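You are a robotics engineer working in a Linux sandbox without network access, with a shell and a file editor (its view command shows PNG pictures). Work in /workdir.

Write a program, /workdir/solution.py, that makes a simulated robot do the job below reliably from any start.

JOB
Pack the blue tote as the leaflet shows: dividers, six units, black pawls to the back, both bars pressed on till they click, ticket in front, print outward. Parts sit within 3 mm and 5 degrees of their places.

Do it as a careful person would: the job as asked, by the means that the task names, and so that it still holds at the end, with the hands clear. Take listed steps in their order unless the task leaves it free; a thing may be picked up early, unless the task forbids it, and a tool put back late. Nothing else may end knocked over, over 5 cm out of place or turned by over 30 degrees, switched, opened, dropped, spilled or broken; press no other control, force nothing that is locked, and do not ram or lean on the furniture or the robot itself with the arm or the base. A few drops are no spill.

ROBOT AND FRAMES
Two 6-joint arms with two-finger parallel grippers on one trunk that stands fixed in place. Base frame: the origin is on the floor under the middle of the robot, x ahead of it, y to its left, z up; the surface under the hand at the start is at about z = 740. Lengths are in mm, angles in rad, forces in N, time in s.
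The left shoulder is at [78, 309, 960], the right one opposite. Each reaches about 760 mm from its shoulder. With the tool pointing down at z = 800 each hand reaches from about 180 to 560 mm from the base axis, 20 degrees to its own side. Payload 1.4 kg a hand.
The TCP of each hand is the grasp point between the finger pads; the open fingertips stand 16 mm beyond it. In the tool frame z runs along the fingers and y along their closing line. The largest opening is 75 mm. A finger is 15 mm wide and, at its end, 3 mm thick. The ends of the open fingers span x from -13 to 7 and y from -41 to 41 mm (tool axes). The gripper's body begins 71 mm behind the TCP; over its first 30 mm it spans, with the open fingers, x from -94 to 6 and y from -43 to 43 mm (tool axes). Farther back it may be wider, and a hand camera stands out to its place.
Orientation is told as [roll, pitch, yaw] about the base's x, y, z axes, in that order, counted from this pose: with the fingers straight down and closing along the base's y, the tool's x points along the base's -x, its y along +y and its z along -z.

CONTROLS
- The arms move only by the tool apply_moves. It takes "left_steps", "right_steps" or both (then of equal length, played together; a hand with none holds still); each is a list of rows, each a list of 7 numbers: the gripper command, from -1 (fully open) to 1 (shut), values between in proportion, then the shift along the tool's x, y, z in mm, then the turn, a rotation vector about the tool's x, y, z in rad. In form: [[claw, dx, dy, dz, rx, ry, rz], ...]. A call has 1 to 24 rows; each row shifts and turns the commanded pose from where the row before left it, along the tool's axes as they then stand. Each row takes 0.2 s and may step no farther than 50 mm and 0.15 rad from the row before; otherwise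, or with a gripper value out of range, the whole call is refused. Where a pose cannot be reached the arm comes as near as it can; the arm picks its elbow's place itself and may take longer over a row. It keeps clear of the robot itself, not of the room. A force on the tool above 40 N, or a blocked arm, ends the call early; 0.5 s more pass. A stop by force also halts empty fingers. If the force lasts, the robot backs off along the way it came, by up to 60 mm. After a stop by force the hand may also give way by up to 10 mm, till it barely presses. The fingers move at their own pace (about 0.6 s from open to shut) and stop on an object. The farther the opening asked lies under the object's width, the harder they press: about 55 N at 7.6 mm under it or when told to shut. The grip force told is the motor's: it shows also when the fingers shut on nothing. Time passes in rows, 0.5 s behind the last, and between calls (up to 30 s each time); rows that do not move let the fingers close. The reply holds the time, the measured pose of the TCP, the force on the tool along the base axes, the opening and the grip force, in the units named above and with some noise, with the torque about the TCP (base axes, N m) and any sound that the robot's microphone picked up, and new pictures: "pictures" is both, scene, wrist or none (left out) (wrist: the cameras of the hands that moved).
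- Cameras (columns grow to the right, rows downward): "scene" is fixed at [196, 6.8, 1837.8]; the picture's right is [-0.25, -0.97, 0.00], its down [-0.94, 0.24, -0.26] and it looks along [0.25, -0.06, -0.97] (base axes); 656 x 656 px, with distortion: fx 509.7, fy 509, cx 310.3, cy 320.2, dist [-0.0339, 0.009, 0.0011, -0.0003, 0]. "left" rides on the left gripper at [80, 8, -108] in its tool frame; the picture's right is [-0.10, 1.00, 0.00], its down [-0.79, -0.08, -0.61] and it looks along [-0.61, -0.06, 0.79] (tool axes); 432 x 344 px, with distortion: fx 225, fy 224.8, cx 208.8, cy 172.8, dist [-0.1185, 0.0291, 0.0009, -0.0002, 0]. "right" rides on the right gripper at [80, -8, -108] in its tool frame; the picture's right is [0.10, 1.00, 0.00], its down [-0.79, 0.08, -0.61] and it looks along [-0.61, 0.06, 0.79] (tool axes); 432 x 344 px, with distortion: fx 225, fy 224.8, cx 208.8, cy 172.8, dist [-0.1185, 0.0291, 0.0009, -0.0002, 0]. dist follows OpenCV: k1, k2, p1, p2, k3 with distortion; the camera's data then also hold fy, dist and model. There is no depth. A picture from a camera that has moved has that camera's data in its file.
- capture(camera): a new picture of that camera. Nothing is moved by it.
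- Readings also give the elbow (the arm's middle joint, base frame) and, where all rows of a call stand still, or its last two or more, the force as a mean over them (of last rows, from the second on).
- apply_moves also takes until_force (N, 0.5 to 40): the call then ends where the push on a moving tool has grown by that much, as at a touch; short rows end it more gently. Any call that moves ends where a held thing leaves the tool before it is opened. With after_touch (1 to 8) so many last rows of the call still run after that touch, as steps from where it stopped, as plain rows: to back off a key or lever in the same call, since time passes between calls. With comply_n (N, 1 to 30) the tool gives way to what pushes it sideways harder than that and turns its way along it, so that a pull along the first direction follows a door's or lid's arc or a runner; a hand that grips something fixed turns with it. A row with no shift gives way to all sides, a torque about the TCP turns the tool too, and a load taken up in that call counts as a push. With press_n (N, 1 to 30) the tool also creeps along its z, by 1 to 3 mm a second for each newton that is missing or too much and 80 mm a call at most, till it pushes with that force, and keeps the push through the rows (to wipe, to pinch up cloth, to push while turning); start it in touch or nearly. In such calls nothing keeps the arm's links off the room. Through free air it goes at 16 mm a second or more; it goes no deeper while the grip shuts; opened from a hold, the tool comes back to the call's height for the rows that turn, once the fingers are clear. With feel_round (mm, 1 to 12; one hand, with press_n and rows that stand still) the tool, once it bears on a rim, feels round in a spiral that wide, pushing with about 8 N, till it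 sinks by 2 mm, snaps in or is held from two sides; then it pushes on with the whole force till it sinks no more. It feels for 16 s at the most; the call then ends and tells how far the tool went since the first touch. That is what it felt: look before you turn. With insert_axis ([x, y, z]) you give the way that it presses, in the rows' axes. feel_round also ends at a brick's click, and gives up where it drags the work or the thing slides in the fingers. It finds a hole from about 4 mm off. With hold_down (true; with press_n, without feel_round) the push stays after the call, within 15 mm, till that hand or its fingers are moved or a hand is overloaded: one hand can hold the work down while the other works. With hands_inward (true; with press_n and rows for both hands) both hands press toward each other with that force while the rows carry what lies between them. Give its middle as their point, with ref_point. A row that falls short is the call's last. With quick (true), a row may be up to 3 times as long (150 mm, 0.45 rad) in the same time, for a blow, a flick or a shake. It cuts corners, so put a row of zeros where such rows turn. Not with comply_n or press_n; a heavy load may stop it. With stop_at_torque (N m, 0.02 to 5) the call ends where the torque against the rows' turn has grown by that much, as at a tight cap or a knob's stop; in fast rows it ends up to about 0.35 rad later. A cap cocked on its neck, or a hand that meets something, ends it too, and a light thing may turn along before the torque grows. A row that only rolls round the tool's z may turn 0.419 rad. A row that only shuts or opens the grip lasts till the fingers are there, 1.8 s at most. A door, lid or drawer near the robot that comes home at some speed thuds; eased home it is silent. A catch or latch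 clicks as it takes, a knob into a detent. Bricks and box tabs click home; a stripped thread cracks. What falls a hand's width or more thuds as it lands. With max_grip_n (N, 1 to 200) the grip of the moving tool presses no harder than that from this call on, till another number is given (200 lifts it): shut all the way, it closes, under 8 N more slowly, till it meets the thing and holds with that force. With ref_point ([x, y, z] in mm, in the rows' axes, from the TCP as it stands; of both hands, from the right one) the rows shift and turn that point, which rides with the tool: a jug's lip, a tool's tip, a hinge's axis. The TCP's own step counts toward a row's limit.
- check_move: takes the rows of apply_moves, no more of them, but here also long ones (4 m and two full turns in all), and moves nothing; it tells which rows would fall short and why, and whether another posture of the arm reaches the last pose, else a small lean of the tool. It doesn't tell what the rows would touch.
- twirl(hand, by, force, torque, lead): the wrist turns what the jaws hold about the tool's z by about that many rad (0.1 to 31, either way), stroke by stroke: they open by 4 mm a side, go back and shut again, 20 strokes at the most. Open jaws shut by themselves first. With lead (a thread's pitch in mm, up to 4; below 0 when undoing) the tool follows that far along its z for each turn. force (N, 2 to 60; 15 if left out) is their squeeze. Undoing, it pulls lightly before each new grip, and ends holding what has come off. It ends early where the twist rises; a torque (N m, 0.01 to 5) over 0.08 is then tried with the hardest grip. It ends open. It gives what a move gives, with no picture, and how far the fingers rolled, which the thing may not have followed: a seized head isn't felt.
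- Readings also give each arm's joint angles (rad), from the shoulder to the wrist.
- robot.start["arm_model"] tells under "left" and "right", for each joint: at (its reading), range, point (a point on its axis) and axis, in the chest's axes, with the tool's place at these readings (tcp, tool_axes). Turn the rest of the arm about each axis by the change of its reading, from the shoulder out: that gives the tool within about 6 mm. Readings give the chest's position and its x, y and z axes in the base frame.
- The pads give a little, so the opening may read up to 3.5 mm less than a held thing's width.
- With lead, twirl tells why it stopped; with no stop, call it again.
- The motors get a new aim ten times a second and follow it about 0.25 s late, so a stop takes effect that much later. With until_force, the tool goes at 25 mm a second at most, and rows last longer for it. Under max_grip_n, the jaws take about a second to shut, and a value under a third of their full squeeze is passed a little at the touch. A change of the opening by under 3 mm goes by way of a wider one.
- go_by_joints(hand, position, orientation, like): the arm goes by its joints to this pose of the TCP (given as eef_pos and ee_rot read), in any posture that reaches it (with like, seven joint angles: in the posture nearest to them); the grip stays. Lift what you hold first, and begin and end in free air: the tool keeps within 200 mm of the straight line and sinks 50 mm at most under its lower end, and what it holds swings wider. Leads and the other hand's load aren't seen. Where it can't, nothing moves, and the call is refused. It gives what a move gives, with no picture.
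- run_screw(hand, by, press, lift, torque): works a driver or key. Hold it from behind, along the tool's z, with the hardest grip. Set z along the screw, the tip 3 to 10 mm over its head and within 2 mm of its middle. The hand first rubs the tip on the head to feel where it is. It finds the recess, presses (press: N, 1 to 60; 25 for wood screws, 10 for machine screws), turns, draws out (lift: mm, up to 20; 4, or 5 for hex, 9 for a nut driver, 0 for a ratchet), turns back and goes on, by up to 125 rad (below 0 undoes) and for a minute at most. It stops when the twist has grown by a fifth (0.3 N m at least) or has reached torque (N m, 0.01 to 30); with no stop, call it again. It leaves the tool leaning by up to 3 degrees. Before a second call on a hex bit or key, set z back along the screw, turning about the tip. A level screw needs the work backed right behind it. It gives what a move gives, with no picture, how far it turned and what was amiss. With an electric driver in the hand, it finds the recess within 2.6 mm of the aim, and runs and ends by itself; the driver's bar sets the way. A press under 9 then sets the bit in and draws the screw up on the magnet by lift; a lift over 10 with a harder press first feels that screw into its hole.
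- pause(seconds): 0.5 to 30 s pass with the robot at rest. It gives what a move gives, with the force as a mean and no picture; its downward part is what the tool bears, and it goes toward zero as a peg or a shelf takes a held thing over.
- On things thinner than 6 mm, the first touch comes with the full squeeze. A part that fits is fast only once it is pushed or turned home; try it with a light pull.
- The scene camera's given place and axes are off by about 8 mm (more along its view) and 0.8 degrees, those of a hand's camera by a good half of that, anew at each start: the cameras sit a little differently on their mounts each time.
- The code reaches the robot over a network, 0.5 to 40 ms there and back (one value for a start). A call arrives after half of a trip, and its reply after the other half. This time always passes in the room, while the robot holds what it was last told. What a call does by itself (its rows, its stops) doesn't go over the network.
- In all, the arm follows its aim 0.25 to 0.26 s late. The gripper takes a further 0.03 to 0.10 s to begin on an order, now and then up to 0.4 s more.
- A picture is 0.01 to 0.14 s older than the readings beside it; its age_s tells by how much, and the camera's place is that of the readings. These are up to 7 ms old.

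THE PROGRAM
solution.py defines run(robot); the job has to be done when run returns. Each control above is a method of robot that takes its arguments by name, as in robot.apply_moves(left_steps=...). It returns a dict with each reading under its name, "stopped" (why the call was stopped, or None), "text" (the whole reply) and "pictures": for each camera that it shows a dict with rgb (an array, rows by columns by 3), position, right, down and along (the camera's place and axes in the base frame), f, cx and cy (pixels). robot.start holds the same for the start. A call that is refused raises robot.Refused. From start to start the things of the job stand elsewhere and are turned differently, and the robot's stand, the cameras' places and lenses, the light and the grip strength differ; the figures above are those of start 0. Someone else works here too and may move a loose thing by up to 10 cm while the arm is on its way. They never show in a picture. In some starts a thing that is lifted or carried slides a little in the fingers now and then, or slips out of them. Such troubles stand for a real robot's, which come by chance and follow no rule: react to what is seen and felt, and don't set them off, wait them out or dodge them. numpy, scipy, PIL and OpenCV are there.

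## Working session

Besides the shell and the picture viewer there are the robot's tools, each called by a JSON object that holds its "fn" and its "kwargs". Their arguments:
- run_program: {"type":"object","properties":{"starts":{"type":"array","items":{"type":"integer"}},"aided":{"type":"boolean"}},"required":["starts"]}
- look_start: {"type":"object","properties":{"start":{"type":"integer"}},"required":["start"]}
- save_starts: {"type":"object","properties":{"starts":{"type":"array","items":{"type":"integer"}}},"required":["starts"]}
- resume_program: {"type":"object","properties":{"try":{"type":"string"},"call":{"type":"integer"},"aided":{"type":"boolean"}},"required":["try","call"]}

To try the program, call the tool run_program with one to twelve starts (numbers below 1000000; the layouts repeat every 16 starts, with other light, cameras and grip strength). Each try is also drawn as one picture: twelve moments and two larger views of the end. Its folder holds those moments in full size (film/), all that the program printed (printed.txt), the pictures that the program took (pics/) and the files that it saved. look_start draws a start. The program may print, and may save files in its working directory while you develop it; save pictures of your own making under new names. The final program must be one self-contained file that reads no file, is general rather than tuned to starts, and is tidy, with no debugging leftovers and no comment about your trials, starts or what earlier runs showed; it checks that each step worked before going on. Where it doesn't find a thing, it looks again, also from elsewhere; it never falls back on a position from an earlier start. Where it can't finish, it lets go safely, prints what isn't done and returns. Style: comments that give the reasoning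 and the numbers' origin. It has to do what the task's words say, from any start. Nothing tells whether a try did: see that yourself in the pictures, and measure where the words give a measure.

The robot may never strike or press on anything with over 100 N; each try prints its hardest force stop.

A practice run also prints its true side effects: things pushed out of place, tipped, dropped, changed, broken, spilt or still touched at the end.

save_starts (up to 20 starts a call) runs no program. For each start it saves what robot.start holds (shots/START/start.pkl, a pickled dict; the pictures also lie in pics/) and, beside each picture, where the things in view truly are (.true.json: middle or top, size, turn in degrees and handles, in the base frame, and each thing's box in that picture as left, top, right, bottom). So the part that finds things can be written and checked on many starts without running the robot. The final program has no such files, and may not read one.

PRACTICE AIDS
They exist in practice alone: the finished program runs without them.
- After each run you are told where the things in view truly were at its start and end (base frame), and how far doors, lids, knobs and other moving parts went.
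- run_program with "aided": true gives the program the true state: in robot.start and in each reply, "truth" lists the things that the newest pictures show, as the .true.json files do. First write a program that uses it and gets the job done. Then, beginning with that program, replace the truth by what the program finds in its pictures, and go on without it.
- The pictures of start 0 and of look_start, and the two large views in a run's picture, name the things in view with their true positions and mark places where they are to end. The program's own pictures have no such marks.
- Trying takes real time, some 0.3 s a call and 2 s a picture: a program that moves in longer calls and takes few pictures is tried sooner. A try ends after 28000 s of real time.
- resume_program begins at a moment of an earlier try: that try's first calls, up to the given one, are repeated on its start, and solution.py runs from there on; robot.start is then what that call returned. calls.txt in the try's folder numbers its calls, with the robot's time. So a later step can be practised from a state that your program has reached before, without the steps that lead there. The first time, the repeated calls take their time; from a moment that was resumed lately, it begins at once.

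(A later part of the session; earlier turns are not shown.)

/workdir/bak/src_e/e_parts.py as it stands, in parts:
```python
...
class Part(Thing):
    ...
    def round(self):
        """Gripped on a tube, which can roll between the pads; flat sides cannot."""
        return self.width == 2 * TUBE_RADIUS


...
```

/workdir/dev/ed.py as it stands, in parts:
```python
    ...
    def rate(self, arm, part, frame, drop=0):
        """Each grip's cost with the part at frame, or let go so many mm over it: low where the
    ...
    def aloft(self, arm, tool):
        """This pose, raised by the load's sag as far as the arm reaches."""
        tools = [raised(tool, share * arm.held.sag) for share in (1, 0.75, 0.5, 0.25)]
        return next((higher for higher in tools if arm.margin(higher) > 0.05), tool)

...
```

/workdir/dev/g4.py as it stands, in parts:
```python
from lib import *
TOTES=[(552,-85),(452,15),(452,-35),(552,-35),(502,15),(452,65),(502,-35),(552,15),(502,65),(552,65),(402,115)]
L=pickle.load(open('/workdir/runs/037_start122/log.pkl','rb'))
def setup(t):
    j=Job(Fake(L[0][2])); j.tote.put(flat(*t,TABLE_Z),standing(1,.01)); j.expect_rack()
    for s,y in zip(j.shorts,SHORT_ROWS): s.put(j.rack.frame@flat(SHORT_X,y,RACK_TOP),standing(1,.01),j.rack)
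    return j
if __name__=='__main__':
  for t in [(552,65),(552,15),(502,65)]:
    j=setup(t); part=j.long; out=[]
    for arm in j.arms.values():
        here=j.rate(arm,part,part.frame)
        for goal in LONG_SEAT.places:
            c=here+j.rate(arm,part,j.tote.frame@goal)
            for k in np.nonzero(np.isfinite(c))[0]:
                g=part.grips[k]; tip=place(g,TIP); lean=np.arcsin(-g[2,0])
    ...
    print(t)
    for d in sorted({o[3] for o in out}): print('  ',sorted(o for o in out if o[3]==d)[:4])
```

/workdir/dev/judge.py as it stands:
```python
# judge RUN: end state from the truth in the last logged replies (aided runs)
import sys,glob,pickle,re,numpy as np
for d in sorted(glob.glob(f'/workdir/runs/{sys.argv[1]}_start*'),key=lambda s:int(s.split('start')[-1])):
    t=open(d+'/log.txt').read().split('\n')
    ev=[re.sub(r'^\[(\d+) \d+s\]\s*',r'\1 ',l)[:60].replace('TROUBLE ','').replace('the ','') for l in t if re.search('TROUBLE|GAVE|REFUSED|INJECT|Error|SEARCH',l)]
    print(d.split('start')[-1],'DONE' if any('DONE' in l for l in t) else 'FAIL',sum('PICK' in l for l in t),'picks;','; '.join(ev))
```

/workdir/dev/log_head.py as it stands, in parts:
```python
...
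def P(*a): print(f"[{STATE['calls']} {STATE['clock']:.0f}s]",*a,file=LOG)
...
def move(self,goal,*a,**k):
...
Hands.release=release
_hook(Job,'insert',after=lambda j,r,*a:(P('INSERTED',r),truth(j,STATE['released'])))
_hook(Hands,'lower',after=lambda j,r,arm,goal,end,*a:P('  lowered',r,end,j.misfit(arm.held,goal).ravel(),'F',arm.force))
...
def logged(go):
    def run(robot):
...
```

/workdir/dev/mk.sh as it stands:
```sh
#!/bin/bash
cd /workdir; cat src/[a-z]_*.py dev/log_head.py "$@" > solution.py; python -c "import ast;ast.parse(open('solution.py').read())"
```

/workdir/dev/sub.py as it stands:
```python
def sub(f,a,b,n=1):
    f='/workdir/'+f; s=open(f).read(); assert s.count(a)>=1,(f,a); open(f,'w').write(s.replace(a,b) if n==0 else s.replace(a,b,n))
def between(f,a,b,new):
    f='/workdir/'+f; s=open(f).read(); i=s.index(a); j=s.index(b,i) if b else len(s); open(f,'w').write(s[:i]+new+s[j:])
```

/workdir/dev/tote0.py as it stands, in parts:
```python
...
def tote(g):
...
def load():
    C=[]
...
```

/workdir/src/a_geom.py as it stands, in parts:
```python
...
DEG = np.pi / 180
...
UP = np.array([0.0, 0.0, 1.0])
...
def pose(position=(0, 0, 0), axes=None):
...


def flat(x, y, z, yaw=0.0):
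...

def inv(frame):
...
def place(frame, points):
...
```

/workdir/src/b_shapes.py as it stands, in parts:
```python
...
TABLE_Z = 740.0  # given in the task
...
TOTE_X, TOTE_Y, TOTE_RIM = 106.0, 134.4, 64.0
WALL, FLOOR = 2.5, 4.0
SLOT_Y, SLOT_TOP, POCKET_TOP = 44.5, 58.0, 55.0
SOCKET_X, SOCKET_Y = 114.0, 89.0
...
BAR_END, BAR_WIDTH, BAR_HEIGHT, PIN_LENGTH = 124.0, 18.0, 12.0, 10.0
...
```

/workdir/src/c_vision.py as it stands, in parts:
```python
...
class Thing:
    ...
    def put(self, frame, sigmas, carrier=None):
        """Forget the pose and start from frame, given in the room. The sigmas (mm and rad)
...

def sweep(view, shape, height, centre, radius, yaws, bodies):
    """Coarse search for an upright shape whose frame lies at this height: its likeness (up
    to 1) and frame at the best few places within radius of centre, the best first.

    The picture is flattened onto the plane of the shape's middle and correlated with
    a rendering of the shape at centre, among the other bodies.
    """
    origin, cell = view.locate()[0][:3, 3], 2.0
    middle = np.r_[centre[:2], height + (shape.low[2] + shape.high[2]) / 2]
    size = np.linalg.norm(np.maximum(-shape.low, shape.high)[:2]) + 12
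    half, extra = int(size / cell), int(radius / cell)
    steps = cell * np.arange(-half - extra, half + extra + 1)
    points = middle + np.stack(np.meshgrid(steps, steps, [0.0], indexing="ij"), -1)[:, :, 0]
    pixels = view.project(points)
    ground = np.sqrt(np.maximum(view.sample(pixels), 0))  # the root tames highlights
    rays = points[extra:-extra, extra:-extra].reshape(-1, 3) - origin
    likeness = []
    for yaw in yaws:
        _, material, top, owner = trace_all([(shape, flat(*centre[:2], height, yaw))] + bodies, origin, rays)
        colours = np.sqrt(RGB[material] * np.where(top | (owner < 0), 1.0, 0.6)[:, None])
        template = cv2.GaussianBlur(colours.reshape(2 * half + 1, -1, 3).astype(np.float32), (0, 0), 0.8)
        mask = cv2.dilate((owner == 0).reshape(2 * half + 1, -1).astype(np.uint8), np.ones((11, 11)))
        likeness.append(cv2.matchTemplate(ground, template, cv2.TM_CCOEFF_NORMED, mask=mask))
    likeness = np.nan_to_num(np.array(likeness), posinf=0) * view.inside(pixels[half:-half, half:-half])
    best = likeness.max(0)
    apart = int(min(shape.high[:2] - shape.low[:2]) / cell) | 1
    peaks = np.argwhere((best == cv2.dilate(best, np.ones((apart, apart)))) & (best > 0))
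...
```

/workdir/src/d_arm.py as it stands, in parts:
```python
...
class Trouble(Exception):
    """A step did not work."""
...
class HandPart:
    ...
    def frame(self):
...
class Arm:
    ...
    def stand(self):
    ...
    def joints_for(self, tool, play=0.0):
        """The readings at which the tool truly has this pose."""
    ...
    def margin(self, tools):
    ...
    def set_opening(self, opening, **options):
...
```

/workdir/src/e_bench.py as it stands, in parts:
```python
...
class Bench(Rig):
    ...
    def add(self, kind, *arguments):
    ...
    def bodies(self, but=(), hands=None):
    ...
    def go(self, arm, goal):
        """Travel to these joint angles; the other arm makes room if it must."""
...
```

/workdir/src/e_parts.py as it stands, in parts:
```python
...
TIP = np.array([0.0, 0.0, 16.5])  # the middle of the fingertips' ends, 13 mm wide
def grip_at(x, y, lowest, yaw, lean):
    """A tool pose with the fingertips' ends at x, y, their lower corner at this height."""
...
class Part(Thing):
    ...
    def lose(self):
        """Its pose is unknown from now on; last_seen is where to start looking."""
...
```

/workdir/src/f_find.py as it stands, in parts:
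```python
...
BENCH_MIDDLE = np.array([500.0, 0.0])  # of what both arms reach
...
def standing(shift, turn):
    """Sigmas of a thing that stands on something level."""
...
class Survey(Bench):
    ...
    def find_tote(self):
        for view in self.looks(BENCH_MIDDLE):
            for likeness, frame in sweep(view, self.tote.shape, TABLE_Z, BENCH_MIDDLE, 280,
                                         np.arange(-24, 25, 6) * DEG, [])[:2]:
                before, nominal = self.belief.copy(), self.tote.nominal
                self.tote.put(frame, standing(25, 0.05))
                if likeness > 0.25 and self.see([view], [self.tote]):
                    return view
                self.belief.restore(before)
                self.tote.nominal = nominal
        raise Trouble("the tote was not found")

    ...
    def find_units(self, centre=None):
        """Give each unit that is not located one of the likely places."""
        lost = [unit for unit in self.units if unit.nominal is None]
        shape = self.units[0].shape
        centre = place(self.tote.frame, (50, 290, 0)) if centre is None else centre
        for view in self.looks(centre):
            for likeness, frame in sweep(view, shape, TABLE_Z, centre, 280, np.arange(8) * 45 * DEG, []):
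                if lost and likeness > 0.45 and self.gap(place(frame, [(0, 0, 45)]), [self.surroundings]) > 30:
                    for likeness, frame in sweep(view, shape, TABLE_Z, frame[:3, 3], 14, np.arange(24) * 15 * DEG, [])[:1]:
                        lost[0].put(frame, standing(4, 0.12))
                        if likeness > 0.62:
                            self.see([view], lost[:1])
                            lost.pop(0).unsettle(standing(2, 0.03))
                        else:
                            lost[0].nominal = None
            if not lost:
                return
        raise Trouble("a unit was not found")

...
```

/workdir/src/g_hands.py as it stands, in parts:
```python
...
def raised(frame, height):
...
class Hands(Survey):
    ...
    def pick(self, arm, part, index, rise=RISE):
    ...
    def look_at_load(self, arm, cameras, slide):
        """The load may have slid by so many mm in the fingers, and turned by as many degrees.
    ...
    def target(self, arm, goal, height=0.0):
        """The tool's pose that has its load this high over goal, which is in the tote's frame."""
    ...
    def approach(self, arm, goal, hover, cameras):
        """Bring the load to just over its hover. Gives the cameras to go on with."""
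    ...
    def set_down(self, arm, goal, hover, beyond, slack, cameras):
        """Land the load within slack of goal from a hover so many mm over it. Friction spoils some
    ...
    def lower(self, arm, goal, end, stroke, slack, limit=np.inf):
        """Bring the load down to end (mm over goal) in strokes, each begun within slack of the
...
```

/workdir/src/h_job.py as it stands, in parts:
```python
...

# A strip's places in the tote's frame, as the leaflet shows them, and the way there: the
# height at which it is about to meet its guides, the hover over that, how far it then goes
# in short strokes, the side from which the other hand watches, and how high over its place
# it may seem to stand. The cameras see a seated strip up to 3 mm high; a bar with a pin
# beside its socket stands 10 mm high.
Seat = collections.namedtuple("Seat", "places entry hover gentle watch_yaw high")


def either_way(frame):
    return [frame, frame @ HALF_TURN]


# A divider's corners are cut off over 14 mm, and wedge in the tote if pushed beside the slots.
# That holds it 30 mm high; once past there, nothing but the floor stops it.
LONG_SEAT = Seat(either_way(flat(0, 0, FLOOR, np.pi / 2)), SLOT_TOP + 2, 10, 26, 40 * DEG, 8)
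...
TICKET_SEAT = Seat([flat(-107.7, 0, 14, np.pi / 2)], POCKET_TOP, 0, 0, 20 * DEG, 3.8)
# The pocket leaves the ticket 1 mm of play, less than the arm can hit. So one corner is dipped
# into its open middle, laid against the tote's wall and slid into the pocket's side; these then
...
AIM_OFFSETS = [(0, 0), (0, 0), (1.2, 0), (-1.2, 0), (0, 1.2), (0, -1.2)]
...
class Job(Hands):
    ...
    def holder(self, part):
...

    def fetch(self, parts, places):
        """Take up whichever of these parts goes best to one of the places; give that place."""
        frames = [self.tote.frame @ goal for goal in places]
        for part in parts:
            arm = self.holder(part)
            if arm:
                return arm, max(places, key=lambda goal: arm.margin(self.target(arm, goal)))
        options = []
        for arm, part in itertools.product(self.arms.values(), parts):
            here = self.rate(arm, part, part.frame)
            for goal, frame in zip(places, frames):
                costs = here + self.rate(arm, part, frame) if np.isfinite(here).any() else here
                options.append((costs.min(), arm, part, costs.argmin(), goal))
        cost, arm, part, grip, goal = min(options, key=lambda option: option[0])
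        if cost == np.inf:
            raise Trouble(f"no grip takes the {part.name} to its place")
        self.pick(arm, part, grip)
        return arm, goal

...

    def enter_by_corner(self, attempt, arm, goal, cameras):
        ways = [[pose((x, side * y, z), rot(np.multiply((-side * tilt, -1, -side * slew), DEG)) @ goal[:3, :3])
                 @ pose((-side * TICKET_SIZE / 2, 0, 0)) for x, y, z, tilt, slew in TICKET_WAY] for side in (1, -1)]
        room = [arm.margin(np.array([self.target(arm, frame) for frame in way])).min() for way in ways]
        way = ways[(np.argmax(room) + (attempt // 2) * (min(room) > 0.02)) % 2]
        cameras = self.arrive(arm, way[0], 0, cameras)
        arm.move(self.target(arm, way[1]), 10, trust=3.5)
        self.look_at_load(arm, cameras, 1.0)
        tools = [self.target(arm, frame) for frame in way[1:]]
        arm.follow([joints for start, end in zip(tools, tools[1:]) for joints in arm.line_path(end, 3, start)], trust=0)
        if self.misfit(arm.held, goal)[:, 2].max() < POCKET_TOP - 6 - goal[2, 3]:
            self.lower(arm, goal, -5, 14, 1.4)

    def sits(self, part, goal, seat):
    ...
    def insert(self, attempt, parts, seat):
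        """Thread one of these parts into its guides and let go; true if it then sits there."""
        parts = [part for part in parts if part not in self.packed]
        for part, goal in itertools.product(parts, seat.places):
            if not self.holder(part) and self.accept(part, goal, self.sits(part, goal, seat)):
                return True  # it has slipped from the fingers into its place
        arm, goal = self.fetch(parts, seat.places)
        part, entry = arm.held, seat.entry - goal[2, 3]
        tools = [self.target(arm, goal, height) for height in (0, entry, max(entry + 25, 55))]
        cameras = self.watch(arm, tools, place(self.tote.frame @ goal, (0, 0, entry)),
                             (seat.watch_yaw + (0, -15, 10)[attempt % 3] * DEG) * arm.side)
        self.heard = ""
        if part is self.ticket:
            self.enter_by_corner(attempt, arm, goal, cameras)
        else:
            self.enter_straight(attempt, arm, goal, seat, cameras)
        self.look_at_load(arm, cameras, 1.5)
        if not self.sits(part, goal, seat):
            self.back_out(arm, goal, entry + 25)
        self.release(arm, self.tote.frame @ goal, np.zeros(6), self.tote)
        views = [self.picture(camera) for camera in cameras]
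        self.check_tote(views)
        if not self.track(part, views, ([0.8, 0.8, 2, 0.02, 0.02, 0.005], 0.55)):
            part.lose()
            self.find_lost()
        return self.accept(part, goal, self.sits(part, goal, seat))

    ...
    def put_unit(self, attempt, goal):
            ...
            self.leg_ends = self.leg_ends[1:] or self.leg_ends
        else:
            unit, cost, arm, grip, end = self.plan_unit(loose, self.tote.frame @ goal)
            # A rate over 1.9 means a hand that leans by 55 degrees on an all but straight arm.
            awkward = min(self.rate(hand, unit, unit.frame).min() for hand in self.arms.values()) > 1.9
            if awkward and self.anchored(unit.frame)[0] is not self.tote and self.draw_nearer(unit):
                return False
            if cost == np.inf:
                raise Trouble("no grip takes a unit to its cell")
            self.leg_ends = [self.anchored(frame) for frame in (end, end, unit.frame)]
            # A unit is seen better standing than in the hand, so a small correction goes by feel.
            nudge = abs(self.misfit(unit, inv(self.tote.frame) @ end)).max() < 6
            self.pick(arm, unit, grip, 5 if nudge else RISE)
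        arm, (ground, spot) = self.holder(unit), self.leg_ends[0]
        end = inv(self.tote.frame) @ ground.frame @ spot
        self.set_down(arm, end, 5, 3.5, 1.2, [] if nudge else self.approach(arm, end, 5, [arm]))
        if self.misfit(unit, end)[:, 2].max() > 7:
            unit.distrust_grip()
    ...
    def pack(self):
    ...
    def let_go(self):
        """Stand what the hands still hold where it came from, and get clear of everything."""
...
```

```bash
cd /workdir/dev; sed -i -E "s/^(sub|between)\('/\1('src\//" ed.py; cat >> ed.py <<'E'
# --- job
J='src/h_job.py'
between(J,"# A strip's places in the tote's frame",'def either_way','''# A strip's places in the tote's frame, as the leaflet shows them, and the way there: the
# height at which it is about to meet its guides, the hover over that, how far it then goes
# in short strokes, how high over its place it may be let go, the side from which the other
# hand watches, and how high it may seem to stand. The cameras see a seated strip up to 3 mm
# high; a bar with a pin beside its socket stands 10 mm high.
Seat = collections.namedtuple("Seat", "places entry hover gentle drops watch_yaw high")


''')
between(J,"# That holds it 30 mm high; once past","# The pocket leaves",'''# That holds it 30 mm high; once past there, nothing but the floor stops it. So where the hand
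# has no room lower down, the divider may slide the last 12 mm by itself.
LONG_SEAT = Seat(either_way(flat(0, 0, FLOOR, np.pi / 2)), SLOT_TOP + 2, 10, 26, (0, 12), 40 * DEG, 8)
SHORT_SEATS = [Seat(either_way(flat(0, y, FLOOR)), SLOT_TOP + 2, 10, 26, (0, 12), 75 * DEG, 8)
               for y in (SLOT_Y, -SLOT_Y)]
BAR_SEATS = [Seat(either_way(flat(0, y, TOTE_RIM)), TOTE_RIM + PIN_LENGTH - 1, 7, 0, (0,), 80 * DEG, 6.5)
             for y in (SOCKET_Y, -SOCKET_Y)]
TICKET_SEAT = Seat([flat(-107.7, 0, 14, np.pi / 2)], POCKET_TOP, 0, 0, (0,), 20 * DEG, 3.8)
''')
between(J,'    def fetch(self','    def enter_by_corner','''    def fetch(self, parts, seat):
        """Take up whichever of these parts goes best to one of the seat's places; give that place."""
        for part in parts:
            arm = self.holder(part)
            if arm:
                return arm, max(seat.places, key=lambda goal: arm.margin(self.target(arm, goal)))
        options = []
        for arm, part in itertools.product(self.arms.values(), parts):
            here = self.rate(arm, part, part.frame)
            for goal, drop in itertools.product(seat.places, seat.drops) if np.isfinite(here).any() else ():
                costs = here + self.rate(arm, part, self.tote.frame @ goal, drop)
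                options.append((costs.min(), arm, part, costs.argmin(), goal))
        cost, arm, part, grip, goal = min(options, key=lambda option: option[0], default=[np.inf] * 5)
        if cost == np.inf:
            self.doubt(parts)
        self.pick(arm, part, grip)
        return arm, goal

    def doubt(self, parts):
        """No grip serves. That may be due to a poor fit, so the parts are looked for again."""
        for part in parts:
            part.lose()
        raise Trouble(f"no grip takes the {parts[0].name} to its place")

    def enter_straight(self, attempt, arm, goal, seat, cameras):
        """Gives the height over goal at which the load is to be let go."""
        entry = seat.entry - goal[2, 3]
        aim = goal @ pose((*AIM_OFFSETS[attempt % len(AIM_OFFSETS)], 0))
        cameras = self.approach(arm, raised(aim, entry), seat.hover, cameras)
        self.set_down(arm, raised(aim, entry), seat.hover, 1, 1.7, cameras)
        grips = np.array([inv(arm.held.frame) @ arm.tool])
        drop = 0 if self.has_room(arm, arm.held, self.tote.frame @ goal, grips)[0] else seat.drops[-1]
        # The slots' mouths catch a divider that is up to 2.5 mm off.
        if not seat.gentle or self.lower(arm, aim, entry - seat.gentle, 5, 0.8, 2.8):
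            self.lower(arm, aim, drop or -5, 14, 1.4)
        return drop

''')
sub(J,'''        arm, goal = self.fetch(parts, seat.places)
        part, entry = arm.held, seat.entry - goal[2, 3]
        tools = [self.target(arm, goal, height) for height in (0, entry, max(entry + 25, 55))]
''','''        arm, goal = self.fetch(parts, seat)
        part, entry, drop = arm.held, seat.entry - goal[2, 3], 0
        tools = [self.target(arm, goal, height) for height in (0, entry, max(entry + 25, 55) + part.sag)]
''')
sub(J,'''            self.enter_straight(attempt, arm, goal, seat, cameras)
        self.look_at_load(arm, cameras, 1.5)
        if not self.sits(part, goal, seat):
''','''            drop = self.enter_straight(attempt, arm, goal, seat, cameras)
        self.look_at_load(arm, cameras, 1.5)
        if not self.sits(part, goal, seat._replace(high=seat.high + drop)):
''')
sub(J,'([0.8, 0.8, 2, 0.02, 0.02, 0.005], 0.55)','([0.8, 0.8, 2 + drop / 3, 0.02, 0.02, 0.005], 0.55)')
sub(J,'''                raise Trouble("no grip takes a unit to its cell")
''','''                self.doubt([unit])
''')
E
python ed.py; cd ..; sed -n '/def insert/,/def accept/p' src/h_job.py; awk 'length>120' src/*.py; cd dev; python g4.py | sed 's/np.float64//g'
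```

```text
    def insert(self, attempt, parts, seat):
        """Thread one of these parts into its guides and let go; true if it then sits there."""
        parts = [part for part in parts if part not in self.packed]
        for part, goal in itertools.product(parts, seat.places):
            if not self.holder(part) and self.accept(part, goal, self.sits(part, goal, seat)):
                return True  # it has slipped from the fingers into its place
        arm, goal = self.fetch(parts, seat)
        part, entry, drop = arm.held, seat.entry - goal[2, 3], 0
        tools = [self.target(arm, goal, height) for height in (0, entry, max(entry + 25, 55) + part.sag)]
        cameras = self.watch(arm, tools, place(self.tote.frame @ goal, (0, 0, entry)),
                             (seat.watch_yaw + (0, -15, 10)[attempt % 3] * DEG) * arm.side)
        self.heard = ""
        if part is self.ticket:
            self.enter_by_corner(attempt, arm, goal, cameras)
        else:
            drop = self.enter_straight(attempt, arm, goal, seat, cameras)
        self.look_at_load(arm, cameras, 1.5)
        if not self.sits(part, goal, seat._replace(high=seat.high + drop)):
            self.back_out(arm, goal, entry + 25)
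        self.release(arm, self.tote.frame @ goal, np.zeros(6), self.tote)
        views = [self.picture(camera) for camera in cameras]
        self.check_tote(views)
        if not self.track(part, views, ([0.8, 0.8, 2 + drop / 3, 0.02, 0.02, 0.005], 0.55)):
            part.lose()
            self.find_lost()
        return self.accept(part, goal, self.sits(part, goal, seat))

    def accept(self, part, goal, sits):
                    for likeness, frame in sweep(view, shape, TABLE_Z, frame[:3, 3], 14, np.arange(24) * 15 * DEG, [])[:1]:
(552, 65)
(552, 15)
   [((5.81), 'right', -40, 11, 40, 0.35, 0.86), ((5.97), 'right', -50, 11, 40, 0.38, 0.82), ((6.01), 'right', -30, 11, 40, 0.32, 0.91), ((6.28), 'right', -60, 11, 40, 0.41, 0.77)]
   [((3.64), 'right', -30, 16, 40, 0.32, 0.9), ((3.65), 'right', -40, 16, 40, 0.36, 0.86), ((3.88), 'right', -50, 16, 40, 0.39, 0.81), ((4.23), 'right', -60, 16, 40, 0.42, 0.77)]
   [((2.84), 'right', -20, 22, 40, 0.29, 0.95), ((3.44), 'right', -60, 22, 35, 0.33, 0.86), ((3.71), 'right', -70, 22, 35, 0.37, 0.82)]
(502, 65)
   [((4.64), 'right', -10, 11, 35, 0.42, 0.93), ((4.66), 'right', -20, 11, 35, 0.47, 0.88), ((4.75), 'right', 0, 11, 40, 0.5, 0.87), ((4.78), 'right', -10, 11, 40, 0.55, 0.82)]
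   [((2.51), 'right', -10, 16, 35, 0.42, 0.92), ((2.56), 'right', -20, 16, 35, 0.48, 0.88), ((2.62), 'right', 0, 16, 35, 0.37, 0.97), ((2.63), 'right', 0, 16, 40, 0.51, 0.86)]
   [((1.6), 'right', -10, 22, 35, 0.43, 0.91), ((1.65), 'right', 0, 22, 35, 0.38, 0.96), ((1.69), 'right', -20, 22, 35, 0.48, 0.87), ((1.75), 'right', -30, 22, 30, 0.4, 0.93)]
```

```bash
cd /workdir/dev; cat > g6.py <<'E'
from g4 import *
for t in TOTES:
    j=setup(t); s=''
    for parts,seat in (([j.long],LONG_SEAT),(j.shorts,SHORT_SEATS[0]),(j.shorts,SHORT_SEATS[1])):
        parts=[p for p in parts if p not in j.packed]; out=[]
        for arm,part in itertools.product(j.arms.values(),parts):
            here=j.rate(arm,part,part.frame)
            for goal,drop in itertools.product(seat.places,seat.drops):
                c=here+j.rate(arm,part,j.tote.frame@goal,drop)
                for k in np.nonzero(np.isfinite(c))[0]:
                    g=part.grips[k]; tip=place(g,TIP); lean=np.arcsin(-g[2,0])
                    out.append((float(round(c[k],1)),arm.name[0],round(tip[0]),round(50-tip[2]+6.5*abs(np.sin(lean))),round(lean/DEG),drop,part,goal))
        b=min(out,key=lambda o:o[0]); s+=f' {len(out):4d} {b[:6]}'; j.packed[b[6]]=b[7]; b[6].put(j.tote.frame@b[7],standing(1,.01),j.tote)
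    print(t,s)
E
python g6.py
```

```text
(552, -85)   312 (1.4, 'r', -10, 22, 30, 0)  866 (1.0, 'r', -20, 22, 25, 0)  592 (0.8, 'r', -20, 22, 15, 0)
(452, 15)   793 (0.6, 'r', -10, 22, 10, 0) 1124 (0.9, 'r', -20, 22, 20, 0)  766 (0.6, 'r', 20, 22, 15, 0)
(452, -35)  1164 (0.5, 'r', -10, 22, 5, 0) 1348 (0.7, 'r', -20, 22, 15, 0)  851 (0.6, 'r', -20, 22, 15, 0)
(552, -35)   149 (1.9, 'r', -20, 22, 35, 0)  628 (1.3, 'r', -20, 22, 30, 0)  517 (0.9, 'r', -20, 22, 20, 0)
(502, 15)   408 (1.1, 'r', -10, 22, 25, 0)  707 (1.3, 'r', -20, 22, 30, 0)  596 (0.7, 'r', -20, 22, 15, 0)
(452, 65)   560 (0.9, 'r', -20, 22, 20, 0)  940 (1.4, 'r', -20, 22, 30, 0)  752 (0.7, 'r', -20, 22, 15, 0)
(502, -35)   714 (0.8, 'r', -20, 22, 15, 0)  982 (0.9, 'r', -20, 22, 20, 0)  690 (0.7, 'r', -20, 22, 15, 0)
(552, 15)    53 (2.8, 'r', -20, 22, 40, 0)  434 (1.9, 'r', -30, 22, 35, 0)  405 (1.1, 'r', -20, 22, 25, 0)
(502, 65)   207 (1.6, 'r', -10, 22, 35, 0)  597 (2.0, 'r', -30, 22, 35, 0)  519 (1.0, 'r', -20, 22, 20, 0)
(552, 65)    11 (5.1, 'r', -50, 16, 45, 12)  342 (2.7, 'r', -30, 22, 45, 0)  301 (1.4, 'r', -20, 22, 30, 0)
(402, 115)   903 (0.8, 'r', -10, 22, 20, 0) 1359 (0.9, 'l', -20, 22, 15, 0) 1018 (0.7, 'r', -20, 22, 15, 0)
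```

```bash
cd /workdir; sed -i 's/(0, 12), 40 \* DEG/(0, 15), 40 * DEG/; s/(0, 12), 75 \* DEG/(0, 15), 75 * DEG/; s/the last 12 mm by itself/the last 15 mm by itself/' src/h_job.py; cd dev; python g6.py | grep "552, 65"; cd ..; python - <<'E'
import sys; sys.path.insert(0,'dev')
from sub import *
sub('src/f_find.py','''                    for likeness, frame in sweep(view, shape, TABLE_Z, frame[:3, 3], 14, np.arange(24) * 15 * DEG, [])[:1]:
''','''                    for likeness, frame in sweep(view, shape, TABLE_Z, frame[:3, 3], 14, np.arange(24) * 15 * DEG)[:1]:
''')
sub('src/f_find.py','np.arange(8) * 45 * DEG, []):','np.arange(8) * 45 * DEG):')
sub('src/f_find.py','''            for likeness, frame in sweep(view, self.tote.shape, TABLE_Z, BENCH_MIDDLE, 280,
                                         np.arange(-24, 25, 6) * DEG, [])[:2]:''','''            for likeness, frame in sweep(view, self.tote.shape, TABLE_Z, BENCH_MIDDLE, 280,
                                         np.arange(-24, 25, 6) * DEG)[:2]:''')
sub('src/c_vision.py','def sweep(view, shape, height, centre, radius, yaws, bodies):','def sweep(view, shape, height, centre, radius, yaws):')
sub('src/c_vision.py','''    a rendering of the shape at centre, among the other bodies.''','''    a rendering of the shape at centre.''')
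sub('src/c_vision.py','''height, yaw))] + bodies, origin, rays)''','''height, yaw))], origin, rays)''')
E
grep -n "sweep(" src/*.py
cat > dev/x5.py <<'E'
# fault injection: the first lifts slip at once
def go(robot):
    j=Job(robot); done=set(); aloft=j.aloft
    def bad(arm,tool):
        p=arm.held
        if p not in done and p.name!='unit' and np.linalg.norm(p.frame[:3,3]-p.taken_from[:3,3])<5:
            done.add(p); P('INJECT slip',p.name); arm.move(raised(arm.tool,4),4); arm.asked_opening=12; arm.held=None; arm.set_opening(p.width+8); arm.move(tool,12); arm.held=p; arm.set_opening(0)
        return aloft(arm,tool)
    j.aloft=bad
    j.steps=[s for s in j.steps if 'unit' not in s[0]]
    try: j.pack(); P('DONE')
    except Trouble as e: P('GAVE UP',e); print('GAVE UP',e,[s[0] for s in j.steps][:1])
    j.let_go()
run=logged(go)
E
sed -i "s/_hook(Job,'insert'/_hook(Job,'enter_straight',after=lambda j,r,*a:r and P('DROP',r))\n_hook(Job,'insert'/" dev/log_head.py; dev/mk.sh dev/x5.py
```

```text
(552, 65)    11 (5.2, 'r', -50, 16, 45, 15)  342 (2.7, 'r', -30, 22, 45, 0)  303 (1.4, 'r', -20, 22, 30, 0)
src/c_vision.py:300:def sweep(view, shape, height, centre, radius, yaws):
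src/f_find.py:62:            for likeness, frame in sweep(view, self.tote.shape, TABLE_Z, BENCH_MIDDLE, 280,
src/f_find.py:150:            for likeness, frame in sweep(view, shape, TABLE_Z, centre, 280, np.arange(8) * 45 * DEG):
src/f_find.py:152:                    for likeness, frame in sweep(view, shape, TABLE_Z, frame[:3, 3], 14, np.arange(24) * 15 * DEG)[:1]:
```

{"fn": "run_program", "kwargs": {"starts": [122,135], "aided": true}}

```text
start 122: the program ran to its end; ended at 848 s after 473 calls; force stops 0; side effects: none; picture: runs/038_start122/film.png
truly, at the start (base frame, mm): long divider middle [540.0, -203.0, 777.0], turned 0.0 degrees; short divider middle [575.0, -127.0, 777.0], turned 0.0 degrees; short divider middle [566.0, -181.0, 777.0], turned -1.0 degrees; finished ratchet unit middle [444.0, 272.0, 767.0], turned 3.0 degrees; finished ratchet unit middle [434.0, 374.0, 767.0], turned -7.0 degrees; finished ratchet unit middle [569.0, 277.0, 767.0], turned -177.0 degrees; finished ratchet unit middle [545.0, 407.0, 767.0], turned -1.0 degrees; finished ratchet unit middle [687.0, 287.0, 767.0], turned 0.0 degrees; finished ratchet unit middle [715.0, 391.0, 767.0], turned 171.0 degrees; lot ticket middle [428.0, -148.0, 789.0], turned -90.0 degrees; yellow stacking bar middle [540.0, -241.0, 753.0], turned -90.0 degrees; yellow stacking bar middle [540.0, -281.0, 753.0], turned -90.0 degrees; folded blue t-shirt middle [418.0, 653.0, 769.0], turned -89.0 degrees; folded blue t-shirt middle [425.0, 656.0, 749.0], turned -91.0 degrees; jack board middle [404.0, -667.0, 755.0], turned -90.0 degrees; jack board middle [470.0, -667.0, 755.0], turned -90.0 degrees
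truly, at the end (base frame, mm): long divider middle [551.0, 65.0, 769.0], turned 90.0 degrees; short divider middle [551.0, 110.0, 769.0], turned 0.0 degrees; short divider middle [552.0, 21.0, 769.0], turned 0.0 degrees; finished ratchet unit middle [444.0, 272.0, 767.0], turned 3.0 degrees; finished ratchet unit middle [434.0, 374.0, 767.0], turned -7.0 degrees; finished ratchet unit middle [569.0, 277.0, 767.0], turned -177.0 degrees; finished ratchet unit middle [545.0, 407.0, 767.0], turned -1.0 degrees; finished ratchet unit middle [687.0, 287.0, 767.0], turned 0.0 degrees; finished ratchet unit middle [715.0, 391.0, 767.0], turned 171.0 degrees; lot ticket middle [428.0, -147.0, 789.0], turned -90.0 degrees; yellow stacking bar middle [551.0, 154.0, 805.0], turned -90.0 degrees; yellow stacking bar middle [552.0, -24.0, 805.0], turned -90.0 degrees; folded blue t-shirt middle [418.0, 653.0, 769.0], turned -89.0 degrees; folded blue t-shirt middle [425.0, 656.0, 749.0], turned -91.0 degrees; jack board middle [404.0, -667.0, 755.0], turned -90.0 degrees; jack board middle [404.0, -727.0, 755.0], turned -90.0 degrees
GAVE UP the ticket is not seen in the hand ['ticket']

start 135: the program ran to its end; ended at 846 s after 483 calls; force stops 0; side effects: none; picture: runs/038_start135/film.png
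truly, at the start (base frame, mm): long divider middle [540.0, -253.0, 777.0], turned 0.0 degrees; short divider middle [555.0, -186.0, 777.0], turned 1.0 degrees; short divider middle [569.0, -228.0, 777.0], turned 2.0 degrees; finished ratchet unit middle [447.0, 226.0, 767.0], turned 6.0 degrees; finished ratchet unit middle [442.0, 342.0, 767.0], turned -7.0 degrees; finished ratchet unit middle [568.0, 230.0, 767.0], turned -178.0 degrees; finished ratchet unit middle [575.0, 363.0, 767.0], turned 0.0 degrees; finished ratchet unit middle [714.0, 241.0, 767.0], turned 1.0 degrees; finished ratchet unit middle [710.0, 358.0, 767.0], turned 169.0 degrees; lot ticket middle [428.0, -198.0, 789.0], turned -90.0 degrees; yellow stacking bar middle [540.0, -291.0, 753.0], turned -90.0 degrees; yellow stacking bar middle [540.0, -331.0, 753.0], turned -90.0 degrees; folded blue t-shirt middle [418.0, 603.0, 769.0], turned -89.0 degrees; folded blue t-shirt middle [425.0, 606.0, 749.0], turned -91.0 degrees; blue tote middle [552.0, 15.0, 772.0], turned -90.0 degrees
truly, at the end (base frame, mm): long divider middle [553.0, 15.0, 769.0], turned 90.0 degrees; short divider middle [554.0, -29.0, 769.0], turned 0.0 degrees; short divider middle [553.0, 60.0, 769.0], turned 0.0 degrees; finished ratchet unit middle [447.0, 226.0, 767.0], turned 6.0 degrees; finished ratchet unit middle [442.0, 342.0, 767.0], turned -7.0 degrees; finished ratchet unit middle [568.0, 230.0, 767.0], turned -178.0 degrees; finished ratchet unit middle [575.0, 363.0, 767.0], turned 0.0 degrees; finished ratchet unit middle [714.0, 241.0, 767.0], turned 1.0 degrees; finished ratchet unit middle [710.0, 358.0, 767.0], turned 169.0 degrees; lot ticket middle [427.0, -197.0, 789.0], turned -90.0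 degrees; yellow stacking bar middle [554.0, -74.0, 805.0], turned -90.0 degrees; yellow stacking bar middle [553.0, 104.0, 805.0], turned -90.0 degrees; folded blue t-shirt middle [418.0, 603.0, 769.0], turned -89.0 degrees; folded blue t-shirt middle [425.0, 606.0, 749.0], turned -91.0 degrees; jack board middle [404.0, -717.0, 755.0], turned -90.0 degrees; jack board middle [404.0, -777.0, 755.0], turned -90.0 degrees
GAVE UP the ticket is not seen in the hand ['ticket']
```

```bash
cd /workdir; python dev/judge.py 038 | cut -c1-1500; grep -E "FOUND|TRUTH (long|short|bar|tick)|DROP|PICK|width" runs/038_start122/log.txt | cut -c1-170
```

```text
122 FAIL 11 picks; 52 INJECT slip long divider; 56 long divider is not between fingers; 58 SEARCH long divider [ 537.4 -208.   829.8] r[ 0.1  0.  -0; 127 INJECT slip short divider; 131 short divider is not between fingers; 133 SEARCH short divider [ 574.  -131.8  830. ] r[-0.1  0.1 ; 193 INJECT slip short divider; 197 short divider is not between fingers; 199 SEARCH short divider [ 564.9 -187.   829.3] r[ 0.   0.3 ; 260 INJECT slip bar; 264 bar is not between fingers; 266 SEARCH bar [ 540.1 -246.4  831.2] r[-0.  -0.3 -0.4]; 333 INJECT slip bar; 337 bar is not between fingers; 339 SEARCH bar [ 538.  -286.3  828.6] r[-0.   0.3 -0.2]; 405 INJECT slip ticket; 416 ticket is not seen in hand; 420 ticket is not seen in hand; 424 ticket is not seen in hand; 428 ticket is not seen in hand; 432 ticket is not seen in hand; 438 ticket is not seen in hand; 442 ticket is not seen in hand; 446 ticket is not seen in hand; 450 ticket is not seen in hand; 454 ticket is not seen in hand; 454 GAVE UP ticket is not seen in hand
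135 FAIL 11 picks; 54 INJECT slip long divider; 58 long divider is not between fingers; 60 SEARCH long divider [ 539.6 -250.5  829.1] r[ 0.   0.1 -0; 123 INJECT slip short divider; 127 short divider is not between fingers; 129 SEARCH short divider [ 570.3 -225.2  829.4] r[0.1 0.1 2.; 192 INJECT slip short divider; 196 short divider is not between fingers; 198 SEARCH short divider [ 554.9 -184.   830. ] r[-0.2 -0.  ; 265 INJECT slip bar; 269 bar is not between fingers; 271 SEARCH bar [ 541.  -328.9  831. ] r[ 0.2 -0.2  0.2]; 342 INJECT slip bar; 346 bar is not between fingers; 348 SEARCH bar [ 536.8 -287.9  828.7] r[-0.1  0.4 -0.1]; 387 bar does not go in; 417 INJECT slip ticket; 429 ticket is not seen in hand; 433 ticket is not seen in hand; 437 ticket is not seen in hand; 441 ticket is not seen in hand; 445 ticket is not seen in hand; 449 ticket is not seen in hand; 453 ticket is not seen in hand; 457 ticket is not seen in hand; 461 ticket is not seen in hand; 465 ticket is not seen in hand; 465 GAVE UP ticket is not seen in hand
[42 93s] PICK right long divider [ 537.9 -208.5] 0 tip [-60.    0.   38.6] lean 45
[68 159s] FOUND [ 535.3 -208.6  753. ] r[ 0.3 -0.1 -0.1]
[68 159s] TRUTH long divider [537.0, -203.0, 777.0] 0.0 0 [752.0, 802.0] tote ([552.0, 65.0], -90.0) | est [ -15.2 -268.1   13.4] r[ 0.2 -0.2 -0. ]
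[68 159s] PICK right long divider [ 535.3 -208.6] 0 tip [-60.    0.   38.6] lean 45
[81 185s]   width 2.1
[117 243s] TRUTH long divider [551.0, 65.0, 769.0] 90.0 0 [744.0, 794.0] tote ([552.0, 65.0], -90.0) | est [0.1 0.1 4.8] r[-0.3 -0.1 90.1]
[117 243s] PICK right short divider [ 574.  -132.2] 0 tip [-30.    0.   32.6] lean 45
[144 290s] FOUND [ 573.1 -132.7  752.9] r[-0.  -0.2 -0.1]
[144 290s] TRUTH short divider [574.0, -127.0, 777.0] 0.0 0 [752.0, 802.0] tote ([552.0, 65.0], -90.0) | est [  23.2 -192.1   13. ] r[-0.1 -0.3  0. ]
[144 290s] PICK right short divider [ 573.1 -132.7] 0 tip [-30.    0.   32.6] lean 45
[155 313s]   width 1.9
[183 355s] TRUTH short divider [551.0, 110.0, 769.0] 0.0 0 [744.0, 794.0] tote ([551.0, 65.0], -90.0) | est [-0.  45.1  5.2] r[-0.4 -0.4  0. ]
[183 355s] PICK right short divider [ 565.2 -186.6] -1 tip [-20.    0.   31.2] lean 30
[210 400s] FOUND [ 563.5 -186.2  750.6] r[-0.2 -0.1 -0.9]
[210 400s] TRUTH short divider [564.0, -183.0, 777.0] -1.0 0 [752.0, 802.0] tote ([551.0, 65.0], -90.0) | est [  13.1 -245.4   10.6] r[-0.2 -0.2 -0.9]
[210 400s] PICK right short divider [ 563.5 -186.2] -1 tip [-20.    0.   31.2] lean 30
[221 420s]   width 2.0
[248 458s] TRUTH short divider [552.0, 21.0, 769.0] 0.0 0 [744.0, 794.0] tote ([551.0, 65.0], -90.0) | est [ -0.  -44.1   5.7] r[-0.3  0.1  0.1]
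[248 458s] PICK right bar [ 538.3 -246.5] 0 tip [-50.    0.    7.8] lean 55
[278 510s] FOUND [ 537.5 -246.6  751.8] r[ 0.   0.1 -0. ]
[278 510s] TRUTH bar [539.0, -241.0, 753.0] -90.0 0 [742.0, 764.0] tote ([551.0, 65.0], -90.0) | est [ -13.4 -305.8   12.1] r[-0.1 -0.  -0.1]
[278 510s] PICK right bar [ 537.5 -246.6] 0 tip [-50.    0.    7.8] lean 55
[290 534s]   width 16.8
[310 568s] TRUTH bar [552.0, 154.0, 806.0] -90.0 0 [795.0, 817.0] tote ([552.0, 65.0], -90.0) | est [-0.  89.3 65.6] r[-0.4  0.2 -0. ]
[323 596s] PICK right bar [ 538.3 -286.5] 0 tip [-10.    0.    5.8] lean 30
[350 641s] FOUND [ 537.7 -286.8  751.8] r[ 0.2  0.2 -0.1]
[350 641s] TRUTH bar [540.0, -281.0, 753.0] -90.0 0 [742.0, 764.0] tote ([551.0, 65.0], -90.0) | est [ -12.9 -346.1   12.2] r[ 0.1  0.1 -0.1]
[350 641s] PICK right bar [ 537.7 -286.8] 0 tip [-10.    0.    5.8] lean 30
[361 659s]   width 16.5
[383 690s] TRUTH bar [552.0, -24.0, 806.0] -90.0 0 [795.0, 817.0] tote ([552.0, 65.0], -90.0) | est [  0.1 -88.8  65.1] r[-0.2 -0.  -0.1]
[394 705s] PICK right ticket [ 426.8 -153.2] 90 tip [-10.    0.   56.7] lean 25
[410 731s]   width 0.0
```

```bash
cd /workdir; grep -h -A12 "PICK.*ticket" runs/03[1-7]*/log.txt | grep width | awk '{print $NF}' | sort -n | tr '\n' ' '; echo; grep -h -A14 "PICK.*divider" runs/03[1-7]*/log.txt | grep width | awk '{print $NF}' | sort -n | uniq -c | tr '\n' ' '; python - <<'E'
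import pickle,glob,numpy as np
# opening readings: shut on nothing vs. on the ticket
for run in sorted(glob.glob('/workdir/runs/038*')):
    L=[l for l in pickle.load(open(run+'/log.pkl','rb')) if l[0]=='apply_moves']
    w=[(r['right_gripper_width'],r['right_finger_force']) for n,k,r in L[-30:]]
    print(w)
E
```

```text
0.2 0.2 0.4 0.4 0.5 0.5 0.5 0.5 0.5 0.5 0.6 0.6 0.6 0.6 0.6 0.6 0.7 0.7 0.7 0.7 0.7 0.7 0.7 0.7 0.7 0.7 0.7 0.8 0.8 0.8 0.8 0.8 0.8 0.9 0.9 1.0 1.0 
      1 1.5       1 1.6       2 1.7      14 1.8      23 1.9      42 2.0      33 2.1      23 2.2       7 2.3       8 2.4 [(0.0, 46.2), (0.0, 46.1), (0.0, 46.2), (0.0, 46.0), (0.0, 45.5), (0.0, 46.0), (0.0, 46.2), (0.0, 46.2), (0.0, 45.7), (0.0, 46.3), (0.0, 45.4), (0.0, 45.9), (0.0, 45.7), (0.0, 45.6), (0.0, 46.5), (0.0, 45.9), (0.0, 46.3), (0.0, 46.2), (0.0, 45.6), (0.0, 45.8), (0.0, 45.9), (0.0, 45.6), (0.0, 46.9), (0.0, 46.6), (0.0, 46.1), (14.3, 0.0), (14.0, 0.1), (74.7, 0.0), (74.7, 0.0), (74.7, 0.0)]
[(0.2, 38.0), (0.2, 38.0), (0.2, 38.0), (0.2, 38.1), (0.2, 38.3), (0.2, 37.7), (0.2, 38.5), (0.2, 38.3), (0.2, 38.1), (0.2, 38.0), (0.2, 37.1), (0.2, 37.4), (0.2, 38.2), (0.2, 38.0), (0.2, 38.4), (0.2, 37.2), (0.2, 37.5), (0.2, 37.6), (0.2, 37.9), (0.2, 38.2), (0.2, 37.1), (0.2, 37.8), (0.2, 37.8), (0.2, 38.6), (0.2, 38.3), (14.2, 0.0), (14.2, 0.1), (75.1, 0.1), (75.1, 0.1), (75.1, 0.1)]
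```

```bash
cd /workdir; grep -n "def joint_margin" -B2 -A12 src/a_geom.py; grep -n "def inverse" -A32 src/a_geom.py; cd dev; cat > g7.py <<'E'
from g4 import *
j=setup((552,65)); part=j.long; arm=j.right; goal=j.tote.frame@LONG_SEAT.places[0]
for lean in (35,40,45,50):
    for x in (-70,-50,-30,-10):
        g=grip_at(x,0,50-22,0,lean*DEG)
        print(lean,x,[round(float(arm.margin(raised(goal@g,h))),2) for h in (0,40,60,66,72,78)],arm.joints_for(raised(goal@g,66)))
E
python g7.py
```

```text
131-
132-
133:def joint_margin(joints):
134-    """How far the joints stay inside the range used here (rad; below 0: outside).
135-
136-    0.04 rad at each end is left for the command's lead over the friction.
137-    """
138-    inside = np.minimum(joints - JOINT_LOW, JOINT_HIGH - joints).min(-1) - 0.04
139-    return np.minimum(inside, joints[..., 2] - ELBOW_LOW)
140-
141-
142-def gravity_torques(tool, points, directions):
143-    """Torque of the arm's own weight at each joint (N m), from rough link masses."""
144-    centres = [(points[1] + points[2]) / 2, (points[2] + points[3]) / 2, points[4],
145-               place(tool, (-35, 0, -100))]
111:def inverse(side, tool):
112-    """Joint angles with the elbow up, for one pose or an array of them. Beyond reach the
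113-    elbow's angle falls below its range."""
114-    wrist = tool[..., :3, :3] @ WRIST_IN_TOOL + tool[..., :3, 3] - shoulder(side)
115-    swing = np.arctan2(wrist[..., 1], wrist[..., 0])
116-    out = np.stack([np.cos(swing), np.sin(swing), 0 * swing], -1)
117-    x, z = tool[..., :3, 0], tool[..., :3, 2]
118-    aside = np.arcsin(np.clip(z[..., 1] * out[..., 0] - z[..., 0] * out[..., 1], -1, 1))
119-    pitch = np.arctan2((z * out).sum(-1), z[..., 2]) % (2 * np.pi)
120-    ahead = (wrist * out).sum(-1) - 20 - WRIST_LINK * np.sin(pitch)
121-    above = wrist[..., 2] - WRIST_LINK * np.cos(pitch)
122-    cosine = (ahead**2 + above**2 - UPPER_ARM**2 - FOREARM**2) / (2 * UPPER_ARM * FOREARM)
123-    bend = np.arccos(np.clip(cosine, -1, 1))
124-    lift = np.arctan2(ahead, above) - np.arctan2(
125-        FOREARM * np.sin(bend), UPPER_ARM + FOREARM * np.cos(bend))
126-    elbow = bend + FOREARM_BEND
127-    level = np.cos(pitch)[..., None] * out - np.sin(pitch)[..., None] * UP
128-    roll = np.arctan2((np.cross(level, x) * z).sum(-1), (level * x).sum(-1))
129-    return np.stack([-side * swing, lift, elbow - np.maximum(cosine - 1, 0), pitch - lift - elbow,
130-                     np.pi / 2 + side * aside, -side * roll], -1)
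131-
132-
133-def joint_margin(joints):
134-    """How far the joints stay inside the range used here (rad; below 0: outside).
135-
136-    0.04 rad at each end is left for the command's lead over the friction.
137-    """
138-    inside = np.minimum(joints - JOINT_LOW, JOINT_HIGH - joints).min(-1) - 0.04
139-    return np.minimum(inside, joints[..., 2] - ELBOW_LOW)
140-
141-
142-def gravity_torques(tool, points, directions):
143-    """Torque of the arm's own weight at each joint (N m), from rough link masses."""
35 -70 [0.15, 0.01, -0.15, -0.28, -0.29, -0.31] [ 0.43  1.32  0.22  1.29  1.02 -1.06]
35 -50 [-0.01, -0.29, -0.33, -0.34, -0.35, -0.36] [ 0.46  1.33  0.17  1.27  1.02 -1.02]
35 -30 [-0.3, -0.35, -0.39, -0.4, -0.41, -0.42] [ 0.5   1.33  0.11  1.25  1.03 -0.99]
35 -10 [-0.37, -0.42, -0.45, -0.46, -0.48, -0.49] [ 0.53  1.34  0.04  1.23  1.04 -0.95]
40 -70 [0.29, 0.21, 0.13, 0.11, 0.08, 0.04] [ 0.41  1.14  0.61  1.05  0.93 -1.06]
40 -50 [0.2, 0.09, -0.01, -0.05, -0.11, -0.2] [ 0.44  1.22  0.45  1.11  0.94 -1.02]
40 -30 [0.06, -0.12, -0.3, -0.31, -0.32, -0.33] [ 0.47  1.34  0.2   1.2   0.95 -0.98]
40 -10 [-0.28, -0.33, -0.36, -0.37, -0.38, -0.39] [ 0.5   1.34  0.14  1.17  0.96 -0.94]
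45 -70 [0.41, 0.34, 0.29, 0.27, 0.25, 0.23] [ 0.38  1.08  0.78  0.92  0.85 -1.05]
45 -50 [0.34, 0.26, 0.21, 0.18, 0.16, 0.13] [ 0.41  1.12  0.69  0.93  0.86 -1.01]
45 -30 [0.25, 0.16, 0.09, 0.06, 0.03, -0.01] [ 0.45  1.19  0.57  0.96  0.87 -0.97]
45 -10 [0.13, 0.01, -0.11, -0.18, -0.29, -0.3] [ 0.48  1.31  0.32  1.06  0.89 -0.93]
50 -70 [0.5, 0.45, 0.41, 0.39, 0.38, 0.36] [ 0.36  1.03  0.9   0.8   0.76 -1.04]
50 -50 [0.44, 0.39, 0.35, 0.33, 0.32, 0.3] [ 0.39  1.07  0.84  0.79  0.78 -1.  ]
50 -30 [0.38, 0.32, 0.28, 0.26, 0.24, 0.22] [ 0.43  1.11  0.76  0.8   0.79 -0.95]
50 -10 [0.29, 0.23, 0.18, 0.16, 0.13, 0.11] [ 0.46  1.16  0.66  0.82  0.81 -0.91]
```

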